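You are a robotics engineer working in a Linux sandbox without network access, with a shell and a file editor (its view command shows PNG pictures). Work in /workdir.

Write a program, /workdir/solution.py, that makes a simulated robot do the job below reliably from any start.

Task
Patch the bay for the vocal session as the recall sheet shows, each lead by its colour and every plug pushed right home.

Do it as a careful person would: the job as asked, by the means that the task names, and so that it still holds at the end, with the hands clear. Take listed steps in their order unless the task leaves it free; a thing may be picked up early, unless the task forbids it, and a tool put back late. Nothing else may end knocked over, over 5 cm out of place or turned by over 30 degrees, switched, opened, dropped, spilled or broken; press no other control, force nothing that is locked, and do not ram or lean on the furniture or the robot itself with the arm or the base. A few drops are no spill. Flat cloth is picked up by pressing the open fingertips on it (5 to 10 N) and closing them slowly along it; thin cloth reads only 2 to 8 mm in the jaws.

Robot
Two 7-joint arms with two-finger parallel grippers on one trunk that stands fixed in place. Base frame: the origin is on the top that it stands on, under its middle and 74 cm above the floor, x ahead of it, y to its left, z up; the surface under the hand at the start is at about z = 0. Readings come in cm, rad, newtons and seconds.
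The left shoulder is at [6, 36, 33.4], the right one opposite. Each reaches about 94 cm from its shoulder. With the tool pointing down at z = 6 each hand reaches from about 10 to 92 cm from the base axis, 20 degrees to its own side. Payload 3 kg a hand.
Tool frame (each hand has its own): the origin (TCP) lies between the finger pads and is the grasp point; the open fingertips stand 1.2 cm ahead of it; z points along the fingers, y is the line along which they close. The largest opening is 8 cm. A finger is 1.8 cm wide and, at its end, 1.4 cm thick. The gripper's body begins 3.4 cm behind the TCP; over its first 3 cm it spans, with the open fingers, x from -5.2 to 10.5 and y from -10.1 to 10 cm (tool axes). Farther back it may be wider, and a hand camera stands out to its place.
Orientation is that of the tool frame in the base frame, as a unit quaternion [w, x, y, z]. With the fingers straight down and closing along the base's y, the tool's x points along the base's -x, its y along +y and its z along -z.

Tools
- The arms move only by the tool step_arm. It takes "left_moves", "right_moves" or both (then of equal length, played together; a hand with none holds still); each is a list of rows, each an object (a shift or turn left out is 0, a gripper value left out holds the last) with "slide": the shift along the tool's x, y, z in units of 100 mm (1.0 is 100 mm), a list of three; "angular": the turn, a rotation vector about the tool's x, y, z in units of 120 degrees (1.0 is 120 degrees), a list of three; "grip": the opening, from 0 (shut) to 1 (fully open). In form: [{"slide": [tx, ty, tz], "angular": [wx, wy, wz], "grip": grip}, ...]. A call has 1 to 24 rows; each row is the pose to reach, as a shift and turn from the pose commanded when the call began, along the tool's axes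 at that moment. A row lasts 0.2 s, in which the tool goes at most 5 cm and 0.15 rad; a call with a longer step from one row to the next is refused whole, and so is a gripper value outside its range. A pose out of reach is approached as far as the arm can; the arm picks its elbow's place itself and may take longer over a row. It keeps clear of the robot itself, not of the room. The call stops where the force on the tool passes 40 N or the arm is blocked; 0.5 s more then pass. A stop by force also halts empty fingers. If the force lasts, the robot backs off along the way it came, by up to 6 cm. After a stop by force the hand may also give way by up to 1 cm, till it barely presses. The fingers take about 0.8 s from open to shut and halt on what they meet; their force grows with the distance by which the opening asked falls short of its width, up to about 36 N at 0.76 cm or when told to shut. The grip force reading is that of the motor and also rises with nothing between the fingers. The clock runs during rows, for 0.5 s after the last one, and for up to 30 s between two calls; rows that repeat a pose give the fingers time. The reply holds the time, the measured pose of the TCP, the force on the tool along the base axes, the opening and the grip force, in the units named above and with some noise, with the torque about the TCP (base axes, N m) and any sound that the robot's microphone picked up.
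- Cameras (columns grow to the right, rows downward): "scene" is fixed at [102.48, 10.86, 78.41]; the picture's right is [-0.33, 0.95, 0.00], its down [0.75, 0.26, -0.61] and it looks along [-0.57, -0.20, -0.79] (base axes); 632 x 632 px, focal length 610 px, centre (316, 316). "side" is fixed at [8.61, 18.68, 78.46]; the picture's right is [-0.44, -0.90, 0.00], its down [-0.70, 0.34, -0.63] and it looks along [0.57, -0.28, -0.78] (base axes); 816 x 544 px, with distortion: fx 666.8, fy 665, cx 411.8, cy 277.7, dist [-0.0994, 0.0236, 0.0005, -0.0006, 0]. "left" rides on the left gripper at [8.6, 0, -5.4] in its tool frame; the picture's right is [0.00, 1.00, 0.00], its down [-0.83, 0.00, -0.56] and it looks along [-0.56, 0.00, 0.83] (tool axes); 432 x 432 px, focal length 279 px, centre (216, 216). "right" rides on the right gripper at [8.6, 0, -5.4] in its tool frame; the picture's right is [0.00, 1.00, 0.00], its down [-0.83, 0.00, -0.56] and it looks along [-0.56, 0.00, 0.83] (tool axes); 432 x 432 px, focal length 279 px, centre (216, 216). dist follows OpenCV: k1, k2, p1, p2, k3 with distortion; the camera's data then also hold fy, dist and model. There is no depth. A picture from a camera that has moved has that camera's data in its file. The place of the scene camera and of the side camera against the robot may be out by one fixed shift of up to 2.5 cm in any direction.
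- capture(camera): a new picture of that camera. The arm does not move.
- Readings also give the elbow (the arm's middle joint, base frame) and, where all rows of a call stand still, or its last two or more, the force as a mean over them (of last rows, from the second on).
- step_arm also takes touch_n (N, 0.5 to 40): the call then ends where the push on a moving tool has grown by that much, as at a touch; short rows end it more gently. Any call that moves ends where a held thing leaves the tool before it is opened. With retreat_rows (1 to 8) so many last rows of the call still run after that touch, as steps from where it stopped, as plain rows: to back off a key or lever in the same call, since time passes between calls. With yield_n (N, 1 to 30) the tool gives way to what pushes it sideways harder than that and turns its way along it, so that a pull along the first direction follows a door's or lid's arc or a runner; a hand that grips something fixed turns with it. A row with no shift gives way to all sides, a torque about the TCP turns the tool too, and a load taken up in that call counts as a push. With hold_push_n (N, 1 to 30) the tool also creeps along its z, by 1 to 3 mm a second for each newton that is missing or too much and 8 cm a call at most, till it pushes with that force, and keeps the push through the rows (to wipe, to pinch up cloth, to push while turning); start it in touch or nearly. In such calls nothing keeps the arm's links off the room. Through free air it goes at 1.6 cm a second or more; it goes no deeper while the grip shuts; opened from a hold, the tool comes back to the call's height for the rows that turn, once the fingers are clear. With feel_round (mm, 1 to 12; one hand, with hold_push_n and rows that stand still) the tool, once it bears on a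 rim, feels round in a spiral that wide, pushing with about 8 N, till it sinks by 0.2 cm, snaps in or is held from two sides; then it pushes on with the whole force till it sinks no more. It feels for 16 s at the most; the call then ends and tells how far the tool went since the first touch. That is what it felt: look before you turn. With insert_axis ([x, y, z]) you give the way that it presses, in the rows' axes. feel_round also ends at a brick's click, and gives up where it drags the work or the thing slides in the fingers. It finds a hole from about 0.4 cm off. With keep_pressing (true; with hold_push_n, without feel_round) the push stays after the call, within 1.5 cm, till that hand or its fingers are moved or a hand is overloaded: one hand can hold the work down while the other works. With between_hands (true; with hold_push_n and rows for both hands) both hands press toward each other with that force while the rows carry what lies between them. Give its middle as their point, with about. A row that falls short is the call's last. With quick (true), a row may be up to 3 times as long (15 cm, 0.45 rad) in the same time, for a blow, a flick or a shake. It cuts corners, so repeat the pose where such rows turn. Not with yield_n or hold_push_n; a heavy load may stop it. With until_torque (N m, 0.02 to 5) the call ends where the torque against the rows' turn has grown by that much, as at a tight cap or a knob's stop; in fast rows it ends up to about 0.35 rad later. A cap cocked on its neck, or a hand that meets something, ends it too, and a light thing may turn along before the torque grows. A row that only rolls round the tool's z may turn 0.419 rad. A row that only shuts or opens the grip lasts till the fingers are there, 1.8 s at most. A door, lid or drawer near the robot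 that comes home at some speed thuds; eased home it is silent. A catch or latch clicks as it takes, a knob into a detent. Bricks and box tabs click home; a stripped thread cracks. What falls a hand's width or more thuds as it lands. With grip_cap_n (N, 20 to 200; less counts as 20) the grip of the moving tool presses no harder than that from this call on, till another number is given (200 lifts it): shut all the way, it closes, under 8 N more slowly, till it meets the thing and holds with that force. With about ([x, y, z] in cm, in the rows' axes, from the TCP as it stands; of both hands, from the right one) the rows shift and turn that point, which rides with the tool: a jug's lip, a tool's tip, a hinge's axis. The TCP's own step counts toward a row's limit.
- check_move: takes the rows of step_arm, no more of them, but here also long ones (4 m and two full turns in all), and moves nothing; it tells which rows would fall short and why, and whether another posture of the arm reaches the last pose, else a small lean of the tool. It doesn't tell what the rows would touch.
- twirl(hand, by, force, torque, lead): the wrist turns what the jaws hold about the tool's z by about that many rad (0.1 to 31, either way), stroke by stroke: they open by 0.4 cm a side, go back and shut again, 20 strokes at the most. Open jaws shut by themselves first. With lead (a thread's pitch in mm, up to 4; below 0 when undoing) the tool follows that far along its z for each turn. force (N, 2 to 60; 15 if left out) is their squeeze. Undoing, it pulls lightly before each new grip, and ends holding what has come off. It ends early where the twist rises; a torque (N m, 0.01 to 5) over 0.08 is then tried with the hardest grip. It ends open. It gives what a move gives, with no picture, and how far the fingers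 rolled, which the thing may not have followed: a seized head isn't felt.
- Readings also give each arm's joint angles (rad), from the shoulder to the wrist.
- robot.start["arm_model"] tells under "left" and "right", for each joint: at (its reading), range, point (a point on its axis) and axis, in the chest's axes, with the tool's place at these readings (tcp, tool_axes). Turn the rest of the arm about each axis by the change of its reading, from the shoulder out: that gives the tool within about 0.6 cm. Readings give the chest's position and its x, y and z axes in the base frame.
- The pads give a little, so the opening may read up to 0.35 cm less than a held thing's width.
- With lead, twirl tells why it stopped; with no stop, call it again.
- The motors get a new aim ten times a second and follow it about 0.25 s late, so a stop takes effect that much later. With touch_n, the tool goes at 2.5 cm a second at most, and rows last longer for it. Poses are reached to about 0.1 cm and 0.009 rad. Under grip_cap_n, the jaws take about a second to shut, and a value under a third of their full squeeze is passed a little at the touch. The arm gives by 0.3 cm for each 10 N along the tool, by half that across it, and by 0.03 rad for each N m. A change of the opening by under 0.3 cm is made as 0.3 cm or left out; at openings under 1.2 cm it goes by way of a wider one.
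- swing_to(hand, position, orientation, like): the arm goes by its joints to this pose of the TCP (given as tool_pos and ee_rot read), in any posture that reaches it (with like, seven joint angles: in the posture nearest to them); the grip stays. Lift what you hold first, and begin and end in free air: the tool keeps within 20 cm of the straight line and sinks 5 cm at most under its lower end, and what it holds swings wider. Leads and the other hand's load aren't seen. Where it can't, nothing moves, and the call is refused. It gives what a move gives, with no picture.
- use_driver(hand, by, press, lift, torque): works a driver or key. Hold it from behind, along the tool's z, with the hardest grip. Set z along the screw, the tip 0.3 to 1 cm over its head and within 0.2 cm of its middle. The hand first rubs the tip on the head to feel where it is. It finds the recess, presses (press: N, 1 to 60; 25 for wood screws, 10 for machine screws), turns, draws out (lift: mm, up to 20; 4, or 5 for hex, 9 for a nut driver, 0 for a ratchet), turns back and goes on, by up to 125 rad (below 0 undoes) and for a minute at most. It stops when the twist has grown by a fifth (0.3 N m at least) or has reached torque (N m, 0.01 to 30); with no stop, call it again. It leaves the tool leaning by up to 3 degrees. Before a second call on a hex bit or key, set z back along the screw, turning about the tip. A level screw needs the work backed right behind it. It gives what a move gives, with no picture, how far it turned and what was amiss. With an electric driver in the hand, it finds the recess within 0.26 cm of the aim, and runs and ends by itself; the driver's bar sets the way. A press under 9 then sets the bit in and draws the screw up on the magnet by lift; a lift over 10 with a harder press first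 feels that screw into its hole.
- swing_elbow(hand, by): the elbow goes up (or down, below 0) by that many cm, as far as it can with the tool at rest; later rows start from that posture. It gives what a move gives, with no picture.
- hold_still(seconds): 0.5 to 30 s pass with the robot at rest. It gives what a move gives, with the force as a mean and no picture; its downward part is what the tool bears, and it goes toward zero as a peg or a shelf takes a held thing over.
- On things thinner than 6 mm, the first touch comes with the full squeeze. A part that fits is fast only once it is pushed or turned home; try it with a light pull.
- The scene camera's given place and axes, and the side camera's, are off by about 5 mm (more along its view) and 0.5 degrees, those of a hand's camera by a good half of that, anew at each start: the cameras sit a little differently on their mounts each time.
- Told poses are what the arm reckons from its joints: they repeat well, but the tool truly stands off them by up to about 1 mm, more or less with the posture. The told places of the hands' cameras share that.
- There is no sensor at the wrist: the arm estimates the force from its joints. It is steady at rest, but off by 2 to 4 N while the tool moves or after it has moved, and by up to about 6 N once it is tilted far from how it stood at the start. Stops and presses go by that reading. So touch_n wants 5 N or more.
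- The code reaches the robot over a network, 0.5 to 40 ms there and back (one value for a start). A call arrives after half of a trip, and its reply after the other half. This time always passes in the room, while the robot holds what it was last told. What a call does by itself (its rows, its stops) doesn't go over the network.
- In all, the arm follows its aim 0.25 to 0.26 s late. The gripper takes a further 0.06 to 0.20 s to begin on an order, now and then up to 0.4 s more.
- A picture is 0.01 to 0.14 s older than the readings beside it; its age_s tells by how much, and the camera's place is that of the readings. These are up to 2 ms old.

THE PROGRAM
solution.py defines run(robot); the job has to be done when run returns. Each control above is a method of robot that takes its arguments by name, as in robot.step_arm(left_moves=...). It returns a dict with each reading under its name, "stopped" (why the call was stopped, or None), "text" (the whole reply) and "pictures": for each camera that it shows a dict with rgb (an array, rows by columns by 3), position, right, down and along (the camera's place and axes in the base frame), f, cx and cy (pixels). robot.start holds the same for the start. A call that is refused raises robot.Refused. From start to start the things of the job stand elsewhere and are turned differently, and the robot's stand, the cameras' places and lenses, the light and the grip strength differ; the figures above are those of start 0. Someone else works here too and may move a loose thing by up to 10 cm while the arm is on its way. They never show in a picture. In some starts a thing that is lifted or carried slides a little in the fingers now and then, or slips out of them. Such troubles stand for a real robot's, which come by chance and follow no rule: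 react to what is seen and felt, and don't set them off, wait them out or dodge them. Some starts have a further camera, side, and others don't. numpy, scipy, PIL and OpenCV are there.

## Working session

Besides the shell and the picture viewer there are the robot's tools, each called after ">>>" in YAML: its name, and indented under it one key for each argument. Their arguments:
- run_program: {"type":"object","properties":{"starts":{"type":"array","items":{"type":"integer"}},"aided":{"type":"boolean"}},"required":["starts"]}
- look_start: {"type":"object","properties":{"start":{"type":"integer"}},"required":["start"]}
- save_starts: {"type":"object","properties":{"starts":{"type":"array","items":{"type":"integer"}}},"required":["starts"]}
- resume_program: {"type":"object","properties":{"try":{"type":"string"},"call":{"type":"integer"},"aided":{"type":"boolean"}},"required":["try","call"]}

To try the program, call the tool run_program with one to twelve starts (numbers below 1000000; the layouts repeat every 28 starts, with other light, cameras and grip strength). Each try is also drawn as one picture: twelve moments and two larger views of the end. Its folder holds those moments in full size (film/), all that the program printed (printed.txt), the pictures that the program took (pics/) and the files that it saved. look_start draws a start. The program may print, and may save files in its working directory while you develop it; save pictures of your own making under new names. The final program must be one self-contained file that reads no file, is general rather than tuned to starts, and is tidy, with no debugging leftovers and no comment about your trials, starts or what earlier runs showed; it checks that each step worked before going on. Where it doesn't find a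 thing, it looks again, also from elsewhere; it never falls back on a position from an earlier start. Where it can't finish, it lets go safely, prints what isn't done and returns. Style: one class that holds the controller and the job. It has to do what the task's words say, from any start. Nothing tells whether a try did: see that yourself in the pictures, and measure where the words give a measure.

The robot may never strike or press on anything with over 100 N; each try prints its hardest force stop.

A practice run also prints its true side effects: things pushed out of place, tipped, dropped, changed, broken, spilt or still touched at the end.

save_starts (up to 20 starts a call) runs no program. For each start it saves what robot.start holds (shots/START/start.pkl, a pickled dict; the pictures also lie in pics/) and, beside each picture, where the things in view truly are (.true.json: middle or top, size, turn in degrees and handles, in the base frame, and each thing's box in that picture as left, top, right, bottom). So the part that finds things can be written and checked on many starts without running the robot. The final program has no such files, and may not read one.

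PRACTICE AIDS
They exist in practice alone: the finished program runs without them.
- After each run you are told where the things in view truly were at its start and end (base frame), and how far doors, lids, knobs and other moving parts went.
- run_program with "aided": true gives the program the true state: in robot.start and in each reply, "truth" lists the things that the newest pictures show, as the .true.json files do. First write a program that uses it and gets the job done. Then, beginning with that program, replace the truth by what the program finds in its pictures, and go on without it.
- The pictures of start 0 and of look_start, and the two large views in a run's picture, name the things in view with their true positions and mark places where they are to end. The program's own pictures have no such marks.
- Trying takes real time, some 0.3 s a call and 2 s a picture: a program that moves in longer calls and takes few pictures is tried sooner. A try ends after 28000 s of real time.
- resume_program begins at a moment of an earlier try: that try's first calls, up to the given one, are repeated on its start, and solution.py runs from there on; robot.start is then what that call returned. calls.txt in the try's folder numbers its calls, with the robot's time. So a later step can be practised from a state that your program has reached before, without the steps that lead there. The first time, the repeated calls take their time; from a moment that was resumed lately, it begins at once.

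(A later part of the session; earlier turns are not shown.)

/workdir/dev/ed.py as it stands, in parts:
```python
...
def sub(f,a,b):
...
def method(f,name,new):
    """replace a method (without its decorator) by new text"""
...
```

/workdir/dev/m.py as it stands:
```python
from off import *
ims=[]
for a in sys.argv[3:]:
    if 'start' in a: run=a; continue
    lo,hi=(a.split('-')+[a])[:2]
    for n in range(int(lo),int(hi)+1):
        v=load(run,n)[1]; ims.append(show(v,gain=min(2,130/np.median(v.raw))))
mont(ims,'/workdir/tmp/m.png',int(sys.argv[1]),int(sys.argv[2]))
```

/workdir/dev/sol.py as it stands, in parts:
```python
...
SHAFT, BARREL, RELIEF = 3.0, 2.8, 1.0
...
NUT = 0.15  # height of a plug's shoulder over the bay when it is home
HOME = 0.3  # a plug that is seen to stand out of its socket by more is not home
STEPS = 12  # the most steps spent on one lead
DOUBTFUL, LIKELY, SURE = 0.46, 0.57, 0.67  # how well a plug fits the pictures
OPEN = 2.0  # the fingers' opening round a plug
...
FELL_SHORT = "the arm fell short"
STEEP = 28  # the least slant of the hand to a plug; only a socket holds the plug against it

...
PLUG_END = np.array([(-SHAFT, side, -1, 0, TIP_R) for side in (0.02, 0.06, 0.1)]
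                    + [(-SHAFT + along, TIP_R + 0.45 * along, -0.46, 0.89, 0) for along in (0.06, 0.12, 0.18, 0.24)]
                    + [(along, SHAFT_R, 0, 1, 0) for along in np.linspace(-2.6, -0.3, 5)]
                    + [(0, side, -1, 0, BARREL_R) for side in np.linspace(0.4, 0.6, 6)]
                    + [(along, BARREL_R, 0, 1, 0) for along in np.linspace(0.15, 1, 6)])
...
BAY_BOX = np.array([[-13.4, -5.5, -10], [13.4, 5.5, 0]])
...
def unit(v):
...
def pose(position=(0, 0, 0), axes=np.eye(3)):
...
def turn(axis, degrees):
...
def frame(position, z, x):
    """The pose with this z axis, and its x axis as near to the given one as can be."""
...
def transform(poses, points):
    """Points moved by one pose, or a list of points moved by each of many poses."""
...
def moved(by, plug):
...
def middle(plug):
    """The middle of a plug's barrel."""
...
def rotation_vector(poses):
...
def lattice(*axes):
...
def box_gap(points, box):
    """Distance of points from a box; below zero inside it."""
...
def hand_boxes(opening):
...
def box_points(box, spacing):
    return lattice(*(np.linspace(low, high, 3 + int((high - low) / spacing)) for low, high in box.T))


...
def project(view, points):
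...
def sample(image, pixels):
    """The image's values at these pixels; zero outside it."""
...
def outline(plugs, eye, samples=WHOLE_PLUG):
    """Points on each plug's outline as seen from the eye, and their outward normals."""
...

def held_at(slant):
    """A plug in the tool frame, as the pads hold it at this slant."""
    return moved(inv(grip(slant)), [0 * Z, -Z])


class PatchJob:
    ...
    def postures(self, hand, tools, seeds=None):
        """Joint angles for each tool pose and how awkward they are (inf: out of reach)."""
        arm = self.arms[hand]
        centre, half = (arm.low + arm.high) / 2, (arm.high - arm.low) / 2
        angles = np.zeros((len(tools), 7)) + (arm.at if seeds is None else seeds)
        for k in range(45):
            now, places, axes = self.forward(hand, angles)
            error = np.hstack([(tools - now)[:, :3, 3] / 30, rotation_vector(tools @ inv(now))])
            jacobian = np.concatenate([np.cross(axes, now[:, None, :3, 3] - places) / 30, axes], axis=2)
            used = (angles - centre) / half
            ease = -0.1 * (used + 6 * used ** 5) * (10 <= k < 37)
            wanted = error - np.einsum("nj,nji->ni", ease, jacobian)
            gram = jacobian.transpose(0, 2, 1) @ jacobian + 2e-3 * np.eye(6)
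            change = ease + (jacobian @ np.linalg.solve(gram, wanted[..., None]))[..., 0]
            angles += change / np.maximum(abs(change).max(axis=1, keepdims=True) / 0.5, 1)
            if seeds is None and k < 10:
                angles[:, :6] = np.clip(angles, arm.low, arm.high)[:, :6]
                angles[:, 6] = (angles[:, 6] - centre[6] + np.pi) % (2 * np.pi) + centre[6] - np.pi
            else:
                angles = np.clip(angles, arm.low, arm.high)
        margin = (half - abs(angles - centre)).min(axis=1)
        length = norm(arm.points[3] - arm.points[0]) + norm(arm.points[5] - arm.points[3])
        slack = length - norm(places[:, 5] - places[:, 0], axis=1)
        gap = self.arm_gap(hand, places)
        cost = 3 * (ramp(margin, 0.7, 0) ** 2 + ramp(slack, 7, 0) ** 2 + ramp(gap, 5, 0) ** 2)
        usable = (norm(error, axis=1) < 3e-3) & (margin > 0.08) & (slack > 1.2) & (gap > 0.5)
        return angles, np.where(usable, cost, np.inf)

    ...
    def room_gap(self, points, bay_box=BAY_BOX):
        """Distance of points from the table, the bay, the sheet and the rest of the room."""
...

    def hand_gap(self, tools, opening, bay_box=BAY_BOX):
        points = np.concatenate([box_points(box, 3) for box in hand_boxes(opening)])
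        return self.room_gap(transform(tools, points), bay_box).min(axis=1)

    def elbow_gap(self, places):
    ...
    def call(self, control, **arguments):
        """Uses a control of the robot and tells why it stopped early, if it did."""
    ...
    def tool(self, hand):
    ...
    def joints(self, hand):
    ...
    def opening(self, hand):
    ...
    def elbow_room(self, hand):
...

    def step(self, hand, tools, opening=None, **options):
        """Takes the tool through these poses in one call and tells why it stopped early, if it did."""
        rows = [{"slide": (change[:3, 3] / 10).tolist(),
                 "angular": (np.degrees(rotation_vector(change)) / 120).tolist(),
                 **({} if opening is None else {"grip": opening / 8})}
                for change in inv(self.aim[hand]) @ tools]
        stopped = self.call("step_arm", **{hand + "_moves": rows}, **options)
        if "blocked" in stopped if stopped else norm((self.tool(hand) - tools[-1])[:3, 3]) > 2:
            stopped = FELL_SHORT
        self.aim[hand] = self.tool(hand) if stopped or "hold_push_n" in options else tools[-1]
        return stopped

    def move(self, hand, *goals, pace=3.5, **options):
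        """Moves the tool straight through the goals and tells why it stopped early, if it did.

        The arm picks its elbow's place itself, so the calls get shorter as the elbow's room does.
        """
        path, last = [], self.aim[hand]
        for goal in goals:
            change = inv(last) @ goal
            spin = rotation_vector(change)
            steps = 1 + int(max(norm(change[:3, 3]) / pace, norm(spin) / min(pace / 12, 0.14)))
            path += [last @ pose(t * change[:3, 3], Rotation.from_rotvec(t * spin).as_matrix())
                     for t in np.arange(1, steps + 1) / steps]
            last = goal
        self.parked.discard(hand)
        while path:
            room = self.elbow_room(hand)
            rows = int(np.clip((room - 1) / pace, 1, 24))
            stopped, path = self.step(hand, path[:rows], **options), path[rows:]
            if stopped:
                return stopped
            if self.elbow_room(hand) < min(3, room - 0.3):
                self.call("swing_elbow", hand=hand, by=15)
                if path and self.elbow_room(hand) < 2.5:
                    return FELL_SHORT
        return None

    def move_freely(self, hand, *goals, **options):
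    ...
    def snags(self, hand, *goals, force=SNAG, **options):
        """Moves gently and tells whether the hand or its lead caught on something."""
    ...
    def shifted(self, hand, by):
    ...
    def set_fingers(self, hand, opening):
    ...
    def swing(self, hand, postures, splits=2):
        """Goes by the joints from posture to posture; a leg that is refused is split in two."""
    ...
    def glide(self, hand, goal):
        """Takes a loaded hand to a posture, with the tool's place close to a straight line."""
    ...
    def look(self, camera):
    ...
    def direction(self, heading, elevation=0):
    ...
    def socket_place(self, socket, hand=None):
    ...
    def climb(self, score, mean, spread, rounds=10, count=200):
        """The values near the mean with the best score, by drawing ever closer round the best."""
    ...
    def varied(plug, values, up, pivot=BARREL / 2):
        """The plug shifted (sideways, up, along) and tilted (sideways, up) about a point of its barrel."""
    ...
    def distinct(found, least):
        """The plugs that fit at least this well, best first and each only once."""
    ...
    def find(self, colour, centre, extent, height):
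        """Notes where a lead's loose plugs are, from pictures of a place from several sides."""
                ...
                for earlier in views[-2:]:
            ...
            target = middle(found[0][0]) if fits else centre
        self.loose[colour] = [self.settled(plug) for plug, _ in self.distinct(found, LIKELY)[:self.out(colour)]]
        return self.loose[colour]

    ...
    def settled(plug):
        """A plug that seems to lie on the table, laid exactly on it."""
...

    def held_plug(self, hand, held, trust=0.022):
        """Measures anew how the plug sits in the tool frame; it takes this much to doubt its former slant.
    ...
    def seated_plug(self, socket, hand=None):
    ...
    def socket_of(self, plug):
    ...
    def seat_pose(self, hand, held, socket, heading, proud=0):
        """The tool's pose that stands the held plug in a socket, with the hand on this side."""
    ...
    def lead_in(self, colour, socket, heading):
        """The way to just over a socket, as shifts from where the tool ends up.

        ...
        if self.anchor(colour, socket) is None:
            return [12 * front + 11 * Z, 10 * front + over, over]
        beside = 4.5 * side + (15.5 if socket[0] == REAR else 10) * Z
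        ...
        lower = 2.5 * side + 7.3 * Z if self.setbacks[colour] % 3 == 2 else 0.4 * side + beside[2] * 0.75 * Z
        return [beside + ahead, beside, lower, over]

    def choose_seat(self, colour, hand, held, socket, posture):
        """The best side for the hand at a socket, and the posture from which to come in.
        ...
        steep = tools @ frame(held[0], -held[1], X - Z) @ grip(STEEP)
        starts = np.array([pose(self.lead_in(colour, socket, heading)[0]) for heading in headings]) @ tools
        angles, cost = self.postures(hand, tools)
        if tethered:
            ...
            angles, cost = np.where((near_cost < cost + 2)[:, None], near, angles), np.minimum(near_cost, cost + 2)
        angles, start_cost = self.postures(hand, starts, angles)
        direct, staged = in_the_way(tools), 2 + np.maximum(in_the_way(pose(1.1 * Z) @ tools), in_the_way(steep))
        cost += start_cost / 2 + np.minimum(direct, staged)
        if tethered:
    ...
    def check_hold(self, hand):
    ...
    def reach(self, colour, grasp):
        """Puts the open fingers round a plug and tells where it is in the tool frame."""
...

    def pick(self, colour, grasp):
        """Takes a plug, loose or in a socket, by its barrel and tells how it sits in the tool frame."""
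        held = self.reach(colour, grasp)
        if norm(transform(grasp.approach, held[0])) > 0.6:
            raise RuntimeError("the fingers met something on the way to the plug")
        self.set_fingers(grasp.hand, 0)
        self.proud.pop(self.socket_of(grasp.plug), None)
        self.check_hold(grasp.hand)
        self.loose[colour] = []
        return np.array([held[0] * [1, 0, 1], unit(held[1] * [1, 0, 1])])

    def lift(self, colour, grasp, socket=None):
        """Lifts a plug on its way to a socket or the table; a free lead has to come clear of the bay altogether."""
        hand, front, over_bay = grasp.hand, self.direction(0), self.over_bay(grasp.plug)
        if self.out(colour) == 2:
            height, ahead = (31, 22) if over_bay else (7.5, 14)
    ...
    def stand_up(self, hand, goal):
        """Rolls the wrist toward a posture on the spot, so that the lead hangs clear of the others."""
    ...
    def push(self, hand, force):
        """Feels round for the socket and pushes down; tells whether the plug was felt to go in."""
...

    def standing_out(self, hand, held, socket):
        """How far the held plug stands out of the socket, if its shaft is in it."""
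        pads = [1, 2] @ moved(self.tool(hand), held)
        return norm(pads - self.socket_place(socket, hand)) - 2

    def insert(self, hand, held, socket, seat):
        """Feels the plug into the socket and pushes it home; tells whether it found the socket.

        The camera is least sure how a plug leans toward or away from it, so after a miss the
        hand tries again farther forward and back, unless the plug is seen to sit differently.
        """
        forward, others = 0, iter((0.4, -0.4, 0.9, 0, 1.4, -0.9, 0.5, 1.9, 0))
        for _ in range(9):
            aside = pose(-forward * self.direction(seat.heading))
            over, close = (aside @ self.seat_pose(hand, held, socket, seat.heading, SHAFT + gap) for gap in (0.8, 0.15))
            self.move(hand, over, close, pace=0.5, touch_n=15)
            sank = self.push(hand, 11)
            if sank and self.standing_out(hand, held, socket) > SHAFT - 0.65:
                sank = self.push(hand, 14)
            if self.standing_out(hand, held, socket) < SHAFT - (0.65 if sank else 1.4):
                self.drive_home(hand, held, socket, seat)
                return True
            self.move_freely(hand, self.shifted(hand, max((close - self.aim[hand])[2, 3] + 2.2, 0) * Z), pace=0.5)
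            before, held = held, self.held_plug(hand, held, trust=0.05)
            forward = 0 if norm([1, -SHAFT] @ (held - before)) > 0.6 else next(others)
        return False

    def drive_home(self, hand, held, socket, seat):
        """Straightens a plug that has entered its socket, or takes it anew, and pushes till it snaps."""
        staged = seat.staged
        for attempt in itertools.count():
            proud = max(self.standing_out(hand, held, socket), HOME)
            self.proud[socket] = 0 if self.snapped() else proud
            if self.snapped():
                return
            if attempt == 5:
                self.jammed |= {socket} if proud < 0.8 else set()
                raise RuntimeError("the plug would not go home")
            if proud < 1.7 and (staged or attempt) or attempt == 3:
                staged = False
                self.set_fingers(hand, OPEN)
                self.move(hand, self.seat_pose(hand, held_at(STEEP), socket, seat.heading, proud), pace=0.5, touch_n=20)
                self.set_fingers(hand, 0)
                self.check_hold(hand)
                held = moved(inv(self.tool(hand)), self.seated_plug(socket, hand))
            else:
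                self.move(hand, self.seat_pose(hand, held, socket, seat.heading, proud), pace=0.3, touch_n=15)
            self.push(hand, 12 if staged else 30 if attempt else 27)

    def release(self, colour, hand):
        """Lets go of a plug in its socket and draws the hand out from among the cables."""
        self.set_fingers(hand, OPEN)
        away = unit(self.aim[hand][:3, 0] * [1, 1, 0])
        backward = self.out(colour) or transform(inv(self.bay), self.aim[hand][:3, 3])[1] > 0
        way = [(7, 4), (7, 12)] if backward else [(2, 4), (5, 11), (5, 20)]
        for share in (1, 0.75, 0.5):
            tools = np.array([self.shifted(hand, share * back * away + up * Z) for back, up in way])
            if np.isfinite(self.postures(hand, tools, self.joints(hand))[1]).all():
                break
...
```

>>> run_program:
  starts: [155,141]
  aided: true

```text
start 155: the program ran to its end; ended at 291 s after 198 calls; force stops 0; side effects: none; picture: runs/029_start155/film.png
truly, at the start (base frame, cm): green jack lead middle [54.7, 4.4, 0.4]; green jack plug middle [59.3, -4.5, 0.7], turned -164.0 degrees; green jack plug middle [55.4, -5.6, 0.7], turned -164.0 degrees; red jack lead middle [39.4, 1.4, 0.4]; red jack plug middle [41.4, -8.3, 0.7], turned -180.0 degrees; red jack plug middle [37.4, -8.3, 0.7], turned -180.0 degrees; yellow jack lead middle [73.6, -3.2, 0.4]; yellow jack plug middle [78.2, -12.1, 0.7], turned -164.0 degrees; yellow jack plug middle [74.3, -13.2, 0.7], turned -164.0 degrees; purple jack lead middle [26.8, 5.1, 0.4]; purple jack plug middle [31.3, -3.8, 0.7], turned -165.0 degrees; purple jack plug middle [27.4, -4.9, 0.7], turned -165.0 degrees; orange jack lead middle [46.8, 4.9, 0.4]; orange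 jack plug middle [50.3, -4.5, 0.7], turned -171.0 degrees; orange jack plug middle [46.3, -5.1, 0.7], turned -171.0 degrees; white jack lead middle [67.4, 6.6, 0.4]
truly, at the end (base frame, cm): green jack lead middle [54.7, 4.4, 0.4]; green jack plug middle [59.3, -4.5, 0.7], turned -164.0 degrees; green jack plug middle [55.4, -5.6, 0.7], turned -164.0 degrees; red jack lead middle [39.4, 1.4, 0.4]; red jack plug middle [41.4, -8.3, 0.7], turned -180.0 degrees; red jack plug middle [37.4, -8.3, 0.7], turned -180.0 degrees; yellow jack lead middle [73.6, -3.2, 0.4]; yellow jack plug middle [78.2, -12.1, 0.7], turned -164.0 degrees; yellow jack plug middle [74.3, -13.2, 0.7], turned -164.0 degrees; purple jack lead middle [26.8, 5.1, 0.4]; purple jack plug middle [31.3, -3.8, 0.7], turned -165.0 degrees; purple jack plug middle [27.4, -4.9, 0.7], turned -165.0 degrees; orange jack lead middle [50.2, -19.9, 11.0]; orange jack plug middle [44.2, -18.9, 5.4], turned -5.0 degrees; orange jack plug middle [48.4, -14.4, 2.4], turned -14.0 degrees; white jack lead middle [67.4, 6.6, 0.4]

start 141: the program ran to its end; ended at 300 s after 201 calls; force stops 0; side effects: none; picture: runs/029_start141/film.png
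truly, at the start (base frame, cm): green jack lead middle [58.4, 1.1, 0.4]; green jack plug middle [60.5, -8.7, 0.7], turned -179.0 degrees; green jack plug middle [56.5, -8.7, 0.7], turned -179.0 degrees; red jack lead middle [34.9, -9.0, 0.4]; red jack plug middle [33.7, -19.0, 0.7], turned 162.0 degrees; red jack plug middle [29.9, -17.7, 0.7], turned 162.0 degrees; yellow jack lead middle [72.6, -14.0, 0.4]; yellow jack plug middle [78.8, -21.8, 0.7], turned -153.0 degrees; yellow jack plug middle [75.2, -23.6, 0.7], turned -153.0 degrees; purple jack lead middle [31.2, 10.9, 0.3]; purple jack plug middle [33.8, 1.3, 0.7], turned -176.0 degrees; purple jack plug middle [29.9, 1.0, 0.7], turned -176.0 degrees; orange jack lead middle [50.2, 1.2, 0.4]; orange jack plug middle [52.3, -8.6, 0.7], turned -180.0 degrees; orange jack plug middle [48.3, -8.6, 0.7], turned -180.0 degrees; white jack lead middle [67.2, 0.6, 0.4]
truly, at the end (base frame, cm): green jack lead middle [58.4, 1.1, 0.4]; green jack plug middle [60.5, -8.7, 0.7], turned -179.0 degrees; green jack plug middle [56.5, -8.7, 0.7], turned -179.0 degrees; red jack lead middle [34.9, -9.0, 0.4]; red jack plug middle [33.7, -19.0, 0.7], turned 162.0 degrees; red jack plug middle [29.9, -17.7, 0.7], turned 162.0 degrees; yellow jack lead middle [72.6, -14.0, 0.4]; yellow jack plug middle [78.8, -21.8, 0.7], turned -153.0 degrees; yellow jack plug middle [75.2, -23.6, 0.7], turned -153.0 degrees; purple jack lead middle [31.2, 10.9, 0.3]; purple jack plug middle [33.8, 1.3, 0.7], turned -176.0 degrees; purple jack plug middle [29.9, 1.0, 0.7], turned -176.0 degrees; orange jack lead middle [50.4, -19.5, 11.1]; orange jack plug middle [44.3, -18.9, 5.4], turned 6.0 degrees; orange jack plug middle [48.1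, -14.7, 2.4], turned -13.0 degrees; white jack lead middle [67.2, 0.6, 0.4]
```

```bash
cd /workdir/runs; for s in 155 141; do grep -E "^EXP|Error|^!" 029_start$s/log.txt | grep -v look_at | cut -c1-170; done; tail -22 029_start155/log.txt | cut -c1-400 | grep -v -E "^(left|right)_"
```

```text
EXP 0 0 0 7 went [-0.02 -0.02 -1.28] 44.2,-18.8,9.4/1 48.9,-13.8,2.9/33
EXP 0 0 0.15 7 went [ 0.09  0.01 -0.21] 44.2,-18.8,9.4/1 48.9,-13.8,2.9/33
EXP 0 0 -0.15 7 went [-0.02  0.05 -1.32] 44.2,-18.9,9.4/1 48.9,-13.8,2.9/33
EXP 0 0 0.25 7 went [-0.01 -0.02 -0.2 ] 44.3,-18.9,9.4/1 48.9,-13.8,2.9/33
EXP 0 0 -0.25 7 went [-0.05  0.05 -1.28] 44.3,-18.9,9.4/3 48.9,-13.8,2.9/33
EXP 0 0.2 0 7 went [ 0.01 -0.12 -0.22] 44.3,-18.7,9.4/3 48.9,-13.8,2.9/33
EXP 0 0 0.4 7 went [ 0.02  0.01 -0.19] 44.2,-18.7,9.4/3 48.9,-13.8,2.9/33
EXP 0 0 -0.55 7 went [-0.01  0.1  -1.07] 44.3,-18.8,9.3/6 48.9,-13.7,2.9/34
EXP 0 0 1 7 went [ 0.06 -0.05 -0.2 ] 44.2,-18.7,9.3/6 48.9,-13.7,2.9/34
EXP 0 0 -1.2 7 went [-0.03 -0.01 -0.22] 44.3,-18.8,9.4/6 48.9,-13.7,2.9/34
EXP 12 0 1 7 went [-0.   -0.   -0.29] 44.2,-18.7,9.4/6 49.0,-13.7,2.9/34
EXP 12 0 0 7 went [-0.03 -0.   -0.29] 44.3,-18.7,9.5/6 49.0,-13.7,2.9/34
EXP -12 0 0 7 went [ 0.04 -0.01 -0.11] 44.3,-18.7,9.4/6 49.0,-13.7,2.9/33
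EXP 12 0 1 10 went [ 0.03 -0.01 -0.31] 44.2,-18.7,9.2/6 49.0,-13.7,2.9/33
EXP 20 0 1.5 7 went [ 0.02  0.   -0.36] 44.2,-18.7,9.4/6 49.0,-13.7,2.9/33
EXP 0 44.2,-18.9,5.4/0 49.0,-13.6,2.9/35 ([[48.96,-13.4,2.59],[0.2,-0.53,0.82]])
EXP 1 44.2,-18.9,5.4/0 48.4,-14.4,2.4/47 ([[48.17,-14.3,2.15],[0.71,-0.19,0.68]])
AttributeError: 'NoneType' object has no attribute 'hand'
EXP 0 0 0 7 went [-0.01 -0.   -0.96] 44.2,-19.0,9.4/1 48.8,-13.8,2.9/34
EXP 0 0 0.15 7 went [ 0.03 -0.   -1.2 ] 44.2,-19.0,9.3/1 48.8,-13.8,2.9/34
EXP 0 0 -0.15 7 went [ 0.03  0.09 -1.12] 44.2,-19.0,9.2/3 48.8,-13.8,2.9/34
EXP 0 0 0.25 7 went [-0.05 -0.09 -0.04] 44.3,-18.9,9.2/3 48.8,-13.8,2.9/34
EXP 0 0 -0.25 7 went [-0.    0.09 -1.01] 44.3,-18.9,9.2/5 48.8,-13.8,2.9/34
EXP 0 0.2 0 7 went [-0.01 -0.09 -0.07] 44.2,-18.9,9.3/5 48.8,-13.8,2.9/34
EXP 0 0 0.4 7 went [ 0.06 -0.   -0.07] 44.2,-18.8,9.3/5 48.8,-13.8,2.9/34
EXP 0 0 -0.55 7 went [ 0.03  0.04 -0.81] 44.2,-18.8,9.2/8 48.8,-13.7,2.9/34
EXP 0 0 1 7 went [-0.03 -0.02 -0.11] 44.3,-18.7,9.3/8 48.8,-13.7,2.9/34
EXP 0 0 -1.2 7 went [-0.03 -0.01 -0.1 ] 44.3,-18.8,9.2/8 48.8,-13.7,2.9/34
EXP 12 0 1 7 went [ 0.03  0.   -0.18] 44.3,-18.7,9.3/8 48.8,-13.6,2.8/36
EXP 12 0 0 7 went [-0.02 -0.03 -0.2 ] 44.3,-18.8,9.2/8 48.8,-13.6,2.8/36
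EXP -12 0 0 7 went [ 0.01  0.01 -0.02] 44.2,-18.7,9.3/8 48.8,-13.8,2.9/34
EXP 12 0 1 10 went [ 0.04  0.01 -0.23] 44.2,-18.8,9.2/8 48.8,-13.6,2.8/36
EXP 20 0 1.5 7 went [-0.04  0.02 -0.26] 44.3,-18.8,9.3/8 48.8,-13.6,2.8/36
EXP 0 44.3,-18.9,5.4/0 48.8,-13.6,2.8/36 ([[48.73,-13.4,2.37],[0.25,-0.52,0.82]])
EXP 1 44.3,-18.9,5.4/0 48.1,-14.7,2.4/48 ([[47.79,-14.66,2.12],[0.74,-0.07,0.67]])
AttributeError: 'NoneType' object has no attribute 'hand'
   #185 st l (53.14,-14.33,22.95) F2 w1.28   | t273 [0.1, 0.6, 0.6, 1.7, 0.6, 0.9, -1.8]
   #186 sw l (49.42,-13.97,23.09) F1 w1.28   | t275 [0.5, 0.5, 0.4, 1.7, 0.2, 1.0, -0.8]
   #187 st l (49.50,-12.73,12.74) F1 w1.28   | t276 [0.5, 0.6, 0.4, 1.8, 0.2, 0.8, -0.9]
   #188 st l (49.54,-13.46,5.15) F1 w1.28   | t278 [0.5, 0.8, 0.3, 1.7, 0.1, 0.7, -0.9]
   #189 st l (49.54,-13.46,5.14) F2 w2.58   | t279 [0.5, 0.8, 0.3, 1.7, 0.1, 0.7, -0.9]
   #190 st l (51.04,-6.93,11.12) F3 w2.58   | t281 [0.4, 0.6, 0.4, 1.9, 0.2, 0.8, -1.0]
   #191 sw l (43.86,-0.64,12.88) F4 w2.58   | t283 [0.2, 0.3, 0.4, 2.3, 1.1, 0.8, -0.8]
   #192 sw l (46.14,-5.08,11.11) F4 w2.58   | t285 [0.2, 0.5, 0.4, 2.2, 1.6, 0.7, -0.5]
   #193 st l (46.15,-5.07,11.12) F4 w8.00   | t286 [0.2, 0.5, 0.4, 2.2, 1.6, 0.7, -0.5]
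   view v39 left
   #196 sw l (48.95,-4.22,9.75) F3 w8.00   | t290 [0.0, 0.6, 0.6, 2.2, 1.8, 0.8, 1.1]
   view v40 left
   search (orange,(v39,v40),[47.38,-14.02,4.05],12,10) -> (([[48.16,-14.3,2.15],[0.71,-0.2,0.68]],0.87),([[48.56,-12.97,3.43],[0.69,-0.61,0.39]],0.57),([[40.91,-24.76,9.57],[0.46,0.87,-0.15]],0.47),([[46.23,-24.17,8.44],[0.16,-0.89,-0.42]],0.42))
< find ([[48.17,-14.3,2.15],[0.71,-0.19,0.68]]) TRUE 44.2,-18.9,5.4/0 48.4,-14.4,2.4/47
EXP 1 44.2,-18.9,5.4/0 48.4,-14.4,2.4/47 ([[48.17,-14.3,2.15],[0.71,-0.19,0.68]])
   choose_grasp (orange,([[48.17,-14.3,2.15],[0.71,-0.19,0.68]]),(0,4)) -> None
Traceback (most recent call last):
  File "solution.py", line 1653, in run
    g = j.choose_grasp(c, plugs, rear); h = g.hand
                                            ^^^^^^
AttributeError: 'NoneType' object has no attribute 'hand'
```

```bash
cd /workdir/dev; python3 lg.py 028 153 g | grep -v -E "look_at|inspect|recover|held v" | cut -c1-170 | grep -A4 -E "green #(1032|1076)"; python3 m.py 3 520 028_start153 102-104 $(python3 lg.py 028 153 g | grep "green #1032" | sed 's/.*v//' | awk '{print $1"-"$1+2}')
```

```text
> advance green #1032 v166
< find ([[67.1,-15.3,2.81],[-0.01,-0.29,0.96]]) TRUE 67.2,-15.6,3.3/17 62.9,-23.1,5.4/0
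< reach G(l s51 c8/0 at[67.1,-15.4,2.8] side[0.1,0.9,0.3]) (1, 3)
 * #1049 st l (67.4,-14.6,5.72) F3 w1.96 TOUCH
!  advance failed: the fingers met something on the way to the plug
> advance green #1076 v176
< find ([[67.1,-15.3,2.81],[-0.02,-0.3,0.95]]) TRUE 67.2,-15.6,3.3/17 62.9,-23.1,5.4/0
< reach G(l s44 c10/0 at[67.1,-15.4,2.8] side[0.3,0.9,0.3]) (1, 3)
 * #1092 st l (67.7,-14.8,5.66) F15 w2.05
!  advance failed: the fingers met something on the way to the plug
```

View /workdir/tmp/m.png

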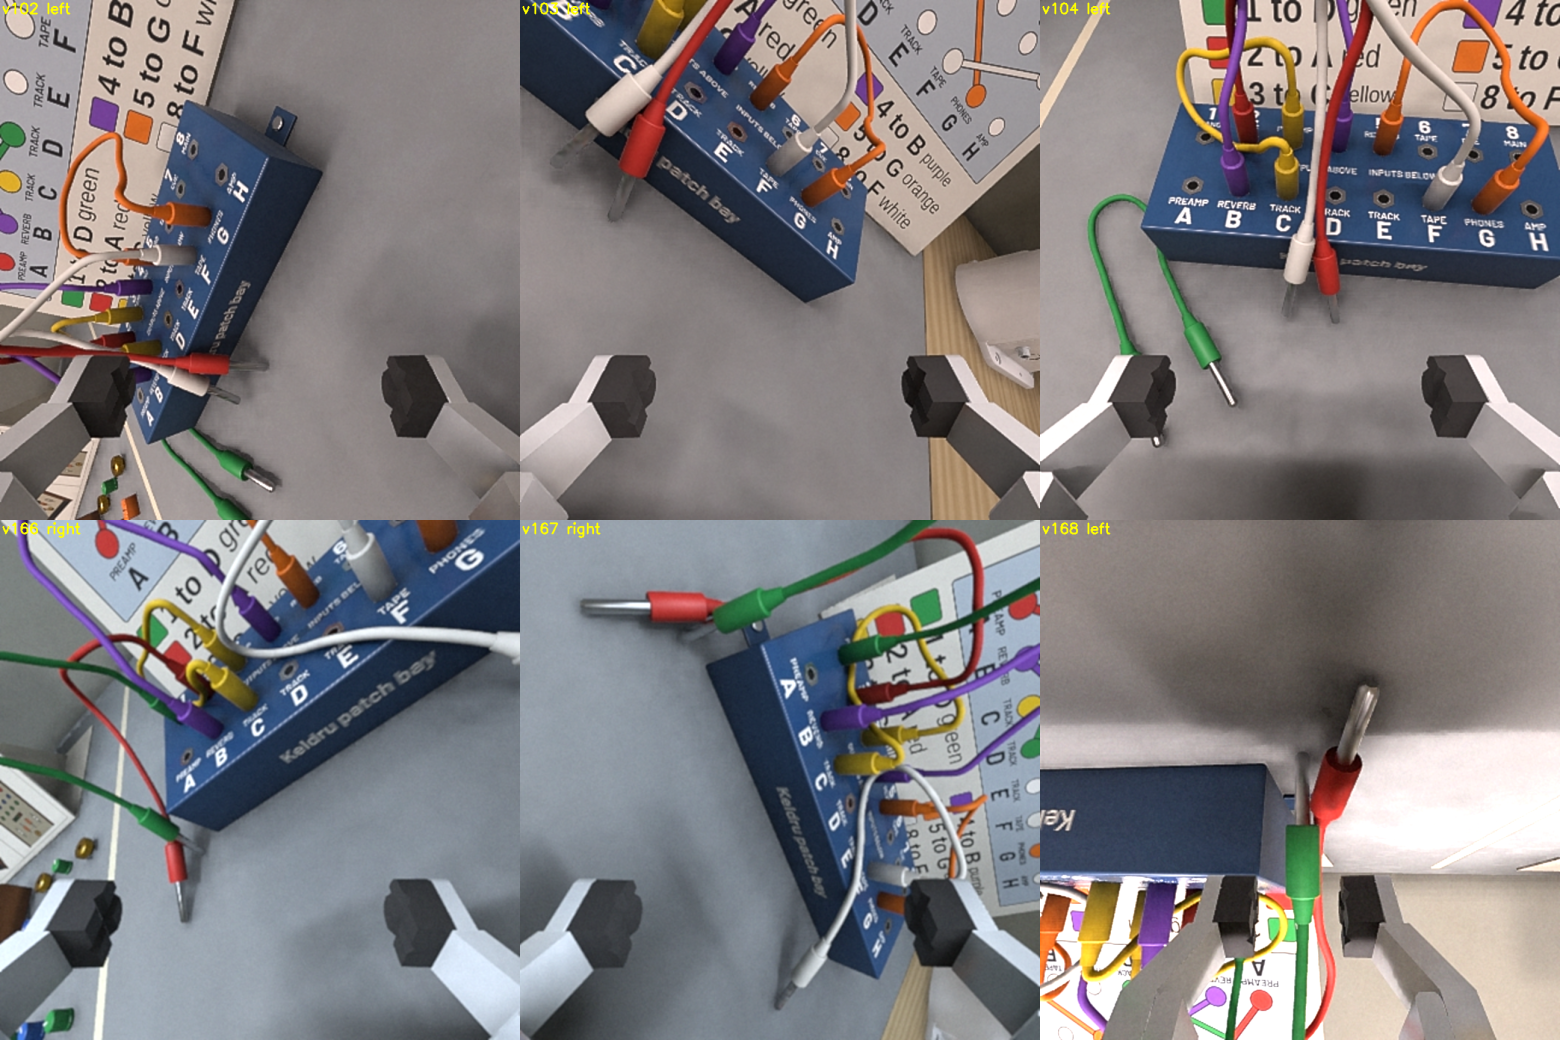

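```bash
cd /workdir/dev; cp -r src ../tmp/src028; python3 - <<'E'
from ed import *
# ---- head
sub(H,'''def held_at(slant):''','''def straight_path(start, goals, pace):
    """Poses that lead straight through the goals, no more than this far apart."""
    path = []
    for first, last in zip([start, *goals], goals):
        change = inv(first) @ last
        spin = rotation_vector(change)
        steps = 1 + int(max(norm(change[:3, 3]) / pace, norm(spin) / min(pace / 12, 0.14)))
        path += [first @ pose(t * change[:3, 3], Rotation.from_rotvec(t * spin).as_matrix())
                 for t in np.arange(1, steps + 1) / steps]
    return path


def slant_of(held):
    return np.degrees(np.arctan2(-held[1, 0], -held[1, 2]))


def held_at(slant):''')
sub(H,'''STEEP = 28  # the least slant of the hand to a plug; only a socket holds the plug against it''','''STEEP, USUAL, FLAT = 28, 44, 66  # slants of the hand to an upright plug: the least, the usual and the most''')
sub(H,'STEPS = 12 ','STEPS = 20 ')
# ---- motion
sub(M,'(margin > 0.08)','(margin > 0.13)')
method(M,'hand_gap','''    def hand_gap(self, tools, opening, bay_box=BAY_BOX):
        points = np.concatenate([box_points(box, 0.6 if box[1, 2] > 0 else 3) for box in hand_boxes(opening)])
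        return self.room_gap(transform(tools, points), bay_box).min(axis=1)
''')
sub(H,'''    return lattice(*(np.linspace(low, high, 3 + int((high - low) / spacing)) for low, high in box.T))''','''    points = lattice(*(np.linspace(low, high, 3 + int((high - low) / spacing)) for low, high in box.T))
    return points[box_gap(points, box) > -0.01]''')
method(M,'step','''    def step(self, hand, tools, opening=None, **options):
        """Takes the tool through these poses in one call and tells why it stopped early, if it did."""
        rows = [{"slide": (change[:3, 3] / 10).tolist(),
                 "angular": (np.degrees(rotation_vector(change)) / 120).tolist(),
                 **({} if opening is None else {"grip": opening / 8})}
                for change in inv(self.aim[hand]) @ tools]
        stopped = self.call("step_arm", **{hand + "_moves": rows}, **options)
        error = inv(tools[-1]) @ self.tool(hand)
        short = max(norm(error[:3, 3]), 8 * norm(rotation_vector(error)))
        give = 0 if stopped or "hold_push_n" in options else 0.3 + 0.04 * norm(self.readings[hand + "_contact_force"])
        self.aim[hand] = tools[-1] if short < give else self.tool(hand)
        return FELL_SHORT if ("blocked" in stopped if stopped else short > 2) else stopped
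''')
method(M,'move','''    def move(self, hand, *goals, pace=3.5, **options):
        """Moves the tool straight through the goals and tells why it stopped early, if it did.

        The arm picks its elbow's place itself, so the calls get shorter as the elbow's room does.
        """
        self.parked.discard(hand)
        while goals:
            path, room = straight_path(self.aim[hand], goals, pace), self.elbow_room(hand)
            rows = int(np.clip(room / pace, 1, 24))
            stopped, goals = self.step(hand, path[:rows], **options), path[rows:]
            if stopped:
                return stopped
            if self.elbow_room(hand) < min(2, room - 0.3):
                self.call("swing_elbow", hand=hand, by=15)
            if goals and self.elbow_room(hand) < min(0, room - 0.1):
                return FELL_SHORT
        return None
''')
# ---- plugs
method(P,'held_plug','''    def held_plug(self, hand, held, trust=0.022, floor=None):
        """Measures anew how the plug sits in the tool frame; it takes this much to doubt its former slant.

        The plug's outline has an edge on it and none just inside it, unlike the clutter behind.
        A floor (a point and a normal in the tool frame) is one on which its tip was felt to stand.
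        """
        def score(values):
            plugs = self.varied(expected, values, side, 2.4)
            points, normals = outline(plugs, view.camera[:3, 3], PLUG_END)
            shades = np.array([sample(view.shades, project(view, points + way * normals))
                               for way in (0.04, -0.04, -0.14, -0.22)])
            on, inside = np.log1p(norm(shades[::2] - shades[1::2], axis=3) / 0.15).mean(axis=2)
            doubt = np.log1p((values / [0.08, 0.1, 0.3, 0.02, 0.06]) ** 2) @ [0.03, 0.05 + trust, 0.03, 0.03, trust]
            if floor is not None:
                point, normal = moved(view.tool, floor)
                doubt += 0.08 * np.log1p(((([1, GIVE - SHAFT] @ plugs - point) @ normal) / 0.1) ** 2)
            return on - inside - doubt

        view = self.look(hand)
        self.check_hold(hand)
        expected, side = moved(view.tool, held), view.tool[:3, :3] @ (X - Z)
        grid = lattice([0], np.arange(-0.3, 0.31, 0.15), np.arange(-1.2, 1.2, 0.04), [0], np.arange(-0.6, 0.62, 0.04))
        values, _ = self.climb(score, grid[score(grid).argmax()], [0.04, 0.08, 0.04, 0.012, 0.04])
        return moved(inv(view.tool), self.varied(expected, values[None], side, 2.4)[0])
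''')
sub(H,'''HOME = 0.3 ''','''GIVE = 0.13  # how far a plug's tip seems to sink into the bay's top under a push
HOME = 0.3 ''')
sub(P,'''        self.loose[colour] = [self.settled(plug) for plug, _ in self.distinct(found, LIKELY)[:self.out(colour)]]
''','''        found = [self.settled(plug) for plug, _ in self.distinct(found, LIKELY)]
        beyond = [plug for plug in self.loose[colour] if found and norm(middle(plug) - centre) > extent]
        self.loose[colour] = (found + beyond)[:self.out(colour)]
''')
# ---- hands
method(D,'pick','''    def pick(self, colour, grasp):
        """Takes a plug, loose or in a socket, by its barrel and tells how it sits in the tool frame."""
        hand, held = grasp.hand, self.reach(colour, grasp)
        if norm(transform(grasp.approach, held[0])) > 0.6:
            raise RuntimeError("the fingers met something on the way to the plug")
        self.set_fingers(hand, 0)
        self.proud.pop(self.socket_of(grasp.plug), None)
        if grasp.opening > OPEN and self.opening(hand) > 1.35:  # a plug that lies askew needs room to turn
            self.snags(hand, self.shifted(hand, 2 * (grasp.back + Z)), pace=0.5, force=25)
            self.set_fingers(hand, 0)
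        self.check_hold(hand)
        self.loose[colour] = []
        held = moved(inv(grasp.hold) @ grasp.approach, held)
        return np.array([held[0] * [1, 0, 1], unit(held[1] * [1, 0, 1])])
''')
method(D,'carry','''    def straighten(self, colour, hand, held):
        """Stands the plug on the bay's rim and turns the fingers about it to the usual slant."""
        def tool_at(lean, slant):
            return upright @ turn(Y, lean) @ pose(-(SHAFT + along) * Z) @ turn(Y, -slant) @ pose(-([1, along] @ held))

        slant, along, anchor = slant_of(held), (0.7 * Z - held[0]) @ held[1], self.anchor(colour)
        x = transform(inv(self.bay), self.aim[hand][:3, 3])[0]
        tip = transform(self.bay_for[hand], np.array([np.clip(x, -11, 11), 4.2, NUT]))
        upright, lean = frame(tip, -Z, self.direction(0)), max(slant - FLAT, -5)
        way = [pose(out * self.direction(0) + up * Z) @ tool_at(lean, slant)
               for out, up in ((10 if anchor is None else 3, 8), (2, 1.5), (0, 1.5), (0, 0.4))]
        angles, cost = self.postures(hand, np.array(way), None if anchor is None else self.joints(hand))
        if not np.isfinite(cost).all():
            return held
        self.glide(hand, angles[0])
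        self.move_freely(hand, *way, pace=1.5)
        self.push(hand, 10)
        self.push(hand, 12, straight_path(self.aim[hand], [tool_at(-5, slant - lean - 5), tool_at(-5, USUAL)], 0.6))
        self.move_freely(hand, self.shifted(hand, 2 * Z), self.shifted(hand, 8 * Z + 3 * self.direction(0)), pace=1.5)
        return self.held_plug(hand, moved(inv(tool_at(0, USUAL)) @ tool_at(0, slant), held))

    def carry(self, colour, hand, held, socket):
        """Brings the held plug over a socket; tells how it sits then, and how it is to go in if it can."""
        for attempt in range(5):
            seat = self.choose_seat(colour, hand, held, socket, self.joints(hand))
            if attempt < 3 and slant_of(held) > USUAL + 9 and (
                    seat.cost > 10 + self.choose_seat(colour, hand, held_at(USUAL), socket, self.joints(hand)).cost):
                held = self.straighten(colour, hand, self.held_plug(hand, held))
                continue
            if not np.isfinite(seat.cost):
                return held, None
            if self.out(colour) == 2 and not attempt:
                self.stand_up(hand, seat.angles)
            self.glide(hand, seat.angles)
            before, held = held, self.held_plug(hand, held)
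            if norm(held - before) < 0.3:
                break
        seat.way = self.lead_in(colour, socket, seat.heading) @ self.seat_pose(hand, held, socket, seat.heading)
        if self.move(hand, *seat.way, pace=1.5) == FELL_SHORT:
            self.swing(hand, self.postures(hand, seat.way[-2:], seat.angles)[0])
        self.move_freely(hand, seat.way[-1], pace=1.5)
        return self.held_plug(hand, held, trust=0.1), seat
''')
method(D,'push','''    def push(self, hand, force, tools=(), **options):
        """Pushes the held plug down, on the spot or through these poses; tells whether it was felt to sink."""
        felt = self.step(hand, (tools or [self.aim[hand]] * 10)[:24], hold_push_n=force,
                         insert_axis=(-self.aim[hand][2, :3]).tolist(), **options)
        self.check_hold(hand)
        return "it sank" in (felt or "")
''')
method(D,'standing_out','''    def standing_out(self, hand, held, socket):
        """How far the held plug stands out of the socket, if its shaft is in it."""
        return (transform(self.tool(hand), held[0]) - self.socket_place(socket, hand))[2]

    def enter(self, hand, held, socket, insist):
        """Pushes down a plug that is close over its socket, and tells whether its shaft seems to go in.

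        One that stops a little low leans toward the camera, and feeling round would topple it.
        """
        self.push(hand, 11)
        depth = SHAFT - self.standing_out(hand, held, socket)
        if depth > (0.7 if insist else 0.38):
            return depth > 0.7
        sank = self.push(hand, 11, feel_round=3)
        return SHAFT - self.standing_out(hand, held, socket) > (0.65 if sank else 1.4)

    def stir(self, hand):
        """Pushes cables away from a socket, by leading the held plug round it."""
        self.snags(hand, *(self.shifted(hand, np.interp(heading, [0, 120, 480, 540], [0, 1.6, 1.6, 0])
                                        * self.direction(heading)) for heading in range(30, 541, 30)))
''')
method(D,'insert','''    def insert(self, hand, held, socket, seat):
        """Sets the plug into the socket and pushes it home, if it can; tells how it sits in the fingers then.

        The camera is least sure how a plug leans toward or away from it, so after a miss the
        hand tries again farther forward and back, unless the plug is found to sit differently.
        """
        forward, others, jams = 0, itertools.cycle((0.4, -0.4, 0, 0.9, -0.9, 1.4)), 0
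        for attempt in range(8):
            aside = pose(-forward * self.direction(seat.heading))
            over, close = (aside @ self.seat_pose(hand, held, socket, seat.heading, SHAFT + gap) for gap in (0.8, 0.15))
            self.move(hand, over, close, pace=0.5, touch_n=15)
            if self.enter(hand, held, socket, insist=attempt % 3 == 2):
                held = self.drive_home(hand, held, socket, seat)
            if self.proud.get(socket) == 0:
                break
            jammed, depth = socket in self.proud, SHAFT - self.standing_out(hand, held, socket)
            jams += jammed
            if jams == 4:
                self.jammed.add(socket)
                raise RuntimeError("the plug would not go home")
            self.proud.pop(socket, None)
            floor = moved(inv(self.tool(hand)), self.seated_plug(socket, hand)) if -0.4 < depth < 0.9 else None
            self.move_freely(hand, self.shifted(hand, max(depth + 0.35, 0) * Z), pace=0.5)
            if jammed or attempt % 3 == 2:
                self.stir(hand)
            self.move_freely(hand, self.shifted(hand, 1.8 * Z), pace=1)
            before, held = held, self.held_plug(hand, held, floor=floor)
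            if slant_of(held) > FLAT or depth > SHAFT - HOME and not jammed:
                break
            forward = 0 if jammed or norm([1, -SHAFT] @ (held - before)) > 0.4 else next(others)
        return held
''')
method(D,'drive_home','''    def drive_home(self, hand, held, socket, seat):
        """Pushes a plug on till it has snapped in and is right down; tells how it sits in the fingers then.

        Only a plug that is deep in its socket bears a push there, and only such a one is let go
        of, to be taken more steeply.
        """
        hard = 0
        for attempt in range(6):
            proud, snapped = self.standing_out(hand, held, socket), self.snapped()
            if snapped and -0.25 < proud < 0.1 or hard == 3 and not snapped:
                break
            if snapped or socket in self.proud or HOME < proud < (1.6 if attempt < 2 else 2):
                self.proud[socket] = proud = max(proud, HOME / 2)
            elif proud < HOME or attempt > 2:
                break
            if socket in self.proud and (seat.staged or hard):
                self.set_fingers(hand, OPEN)
                self.move(hand, self.seat_pose(hand, held_at(STEEP), socket, seat.heading, proud), pace=0.5, touch_n=20)
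                self.set_fingers(hand, 0)
                self.check_hold(hand)
                held = moved(inv(self.tool(hand)), self.seated_plug(socket, hand))
            else:
                self.move(hand, self.seat_pose(hand, held, socket, seat.heading, proud), pace=0.3, touch_n=15)
            hard += socket in self.proud or attempt > 0 and not seat.staged
            self.push(hand, (14, 27, 30)[min(hard, 2)], feel_round=3)
            if snapped:
                break
        if self.snapped():
            self.proud[socket] = 0
        return held
''')
# ---- plan
sub(N,'''        """The way to just over a socket, as shifts from where the tool ends up.''','''        """The way to just over a socket, as shifts (poses) from where the tool ends up.''')
sub(N,'return [12 * front + 11 * Z, 10 * front + over, over]','return np.array([pose(12 * front + 11 * Z), pose(10 * front + over), pose(over)])')
sub(N,'return [beside + ahead, beside, lower, over]','return np.array([pose(beside + ahead), pose(beside), pose(lower), pose(over)])')
sub(N,'''        starts = np.array([pose(self.lead_in(colour, socket, heading)[0]) for heading in headings]) @ tools
''','''        ways = np.stack([self.lead_in(colour, socket, heading)[:2] for heading in headings], axis=1) @ tools
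''')
sub(N,'''        angles, start_cost = self.postures(hand, starts, angles)
        direct, staged''','''        angles, way_cost = self.postures(hand, np.concatenate(ways), np.tile(angles, (2, 1)))
        direct, staged''')
sub(N,'cost += start_cost / 2 + np.minimum(direct, staged)','cost += way_cost.reshape(2, -1).max(axis=0) / 2 + np.minimum(direct, staged)')
E
cat ed.py
```

```text
H='src/00_head.py'; M='src/10_motion.py'; L='src/20_look.py'; P='src/30_plugs.py'; N='src/40_plan.py'; D='src/50_hands.py'; T='src/90_tail.py'
import re
def sub(f,a,b):
    s=open(f).read(); assert s.count(a)==1,(f,a,s.count(a)); open(f,'w').write(s.replace(a,b))
def method(f,name,new):
    """replace a method (without its decorator) by new text"""
    s=open(f).read(); m=re.search(r'^    def %s\(.*?(?=^    def |^    @|^    # ---|^\S|\Z)'%name,s,re.S|re.M); assert m,(f,name)
    open(f,'w').write(s[:m.start()]+(new.strip('\n')+'\n\n' if new.strip() else '')+s[m.end():])
```

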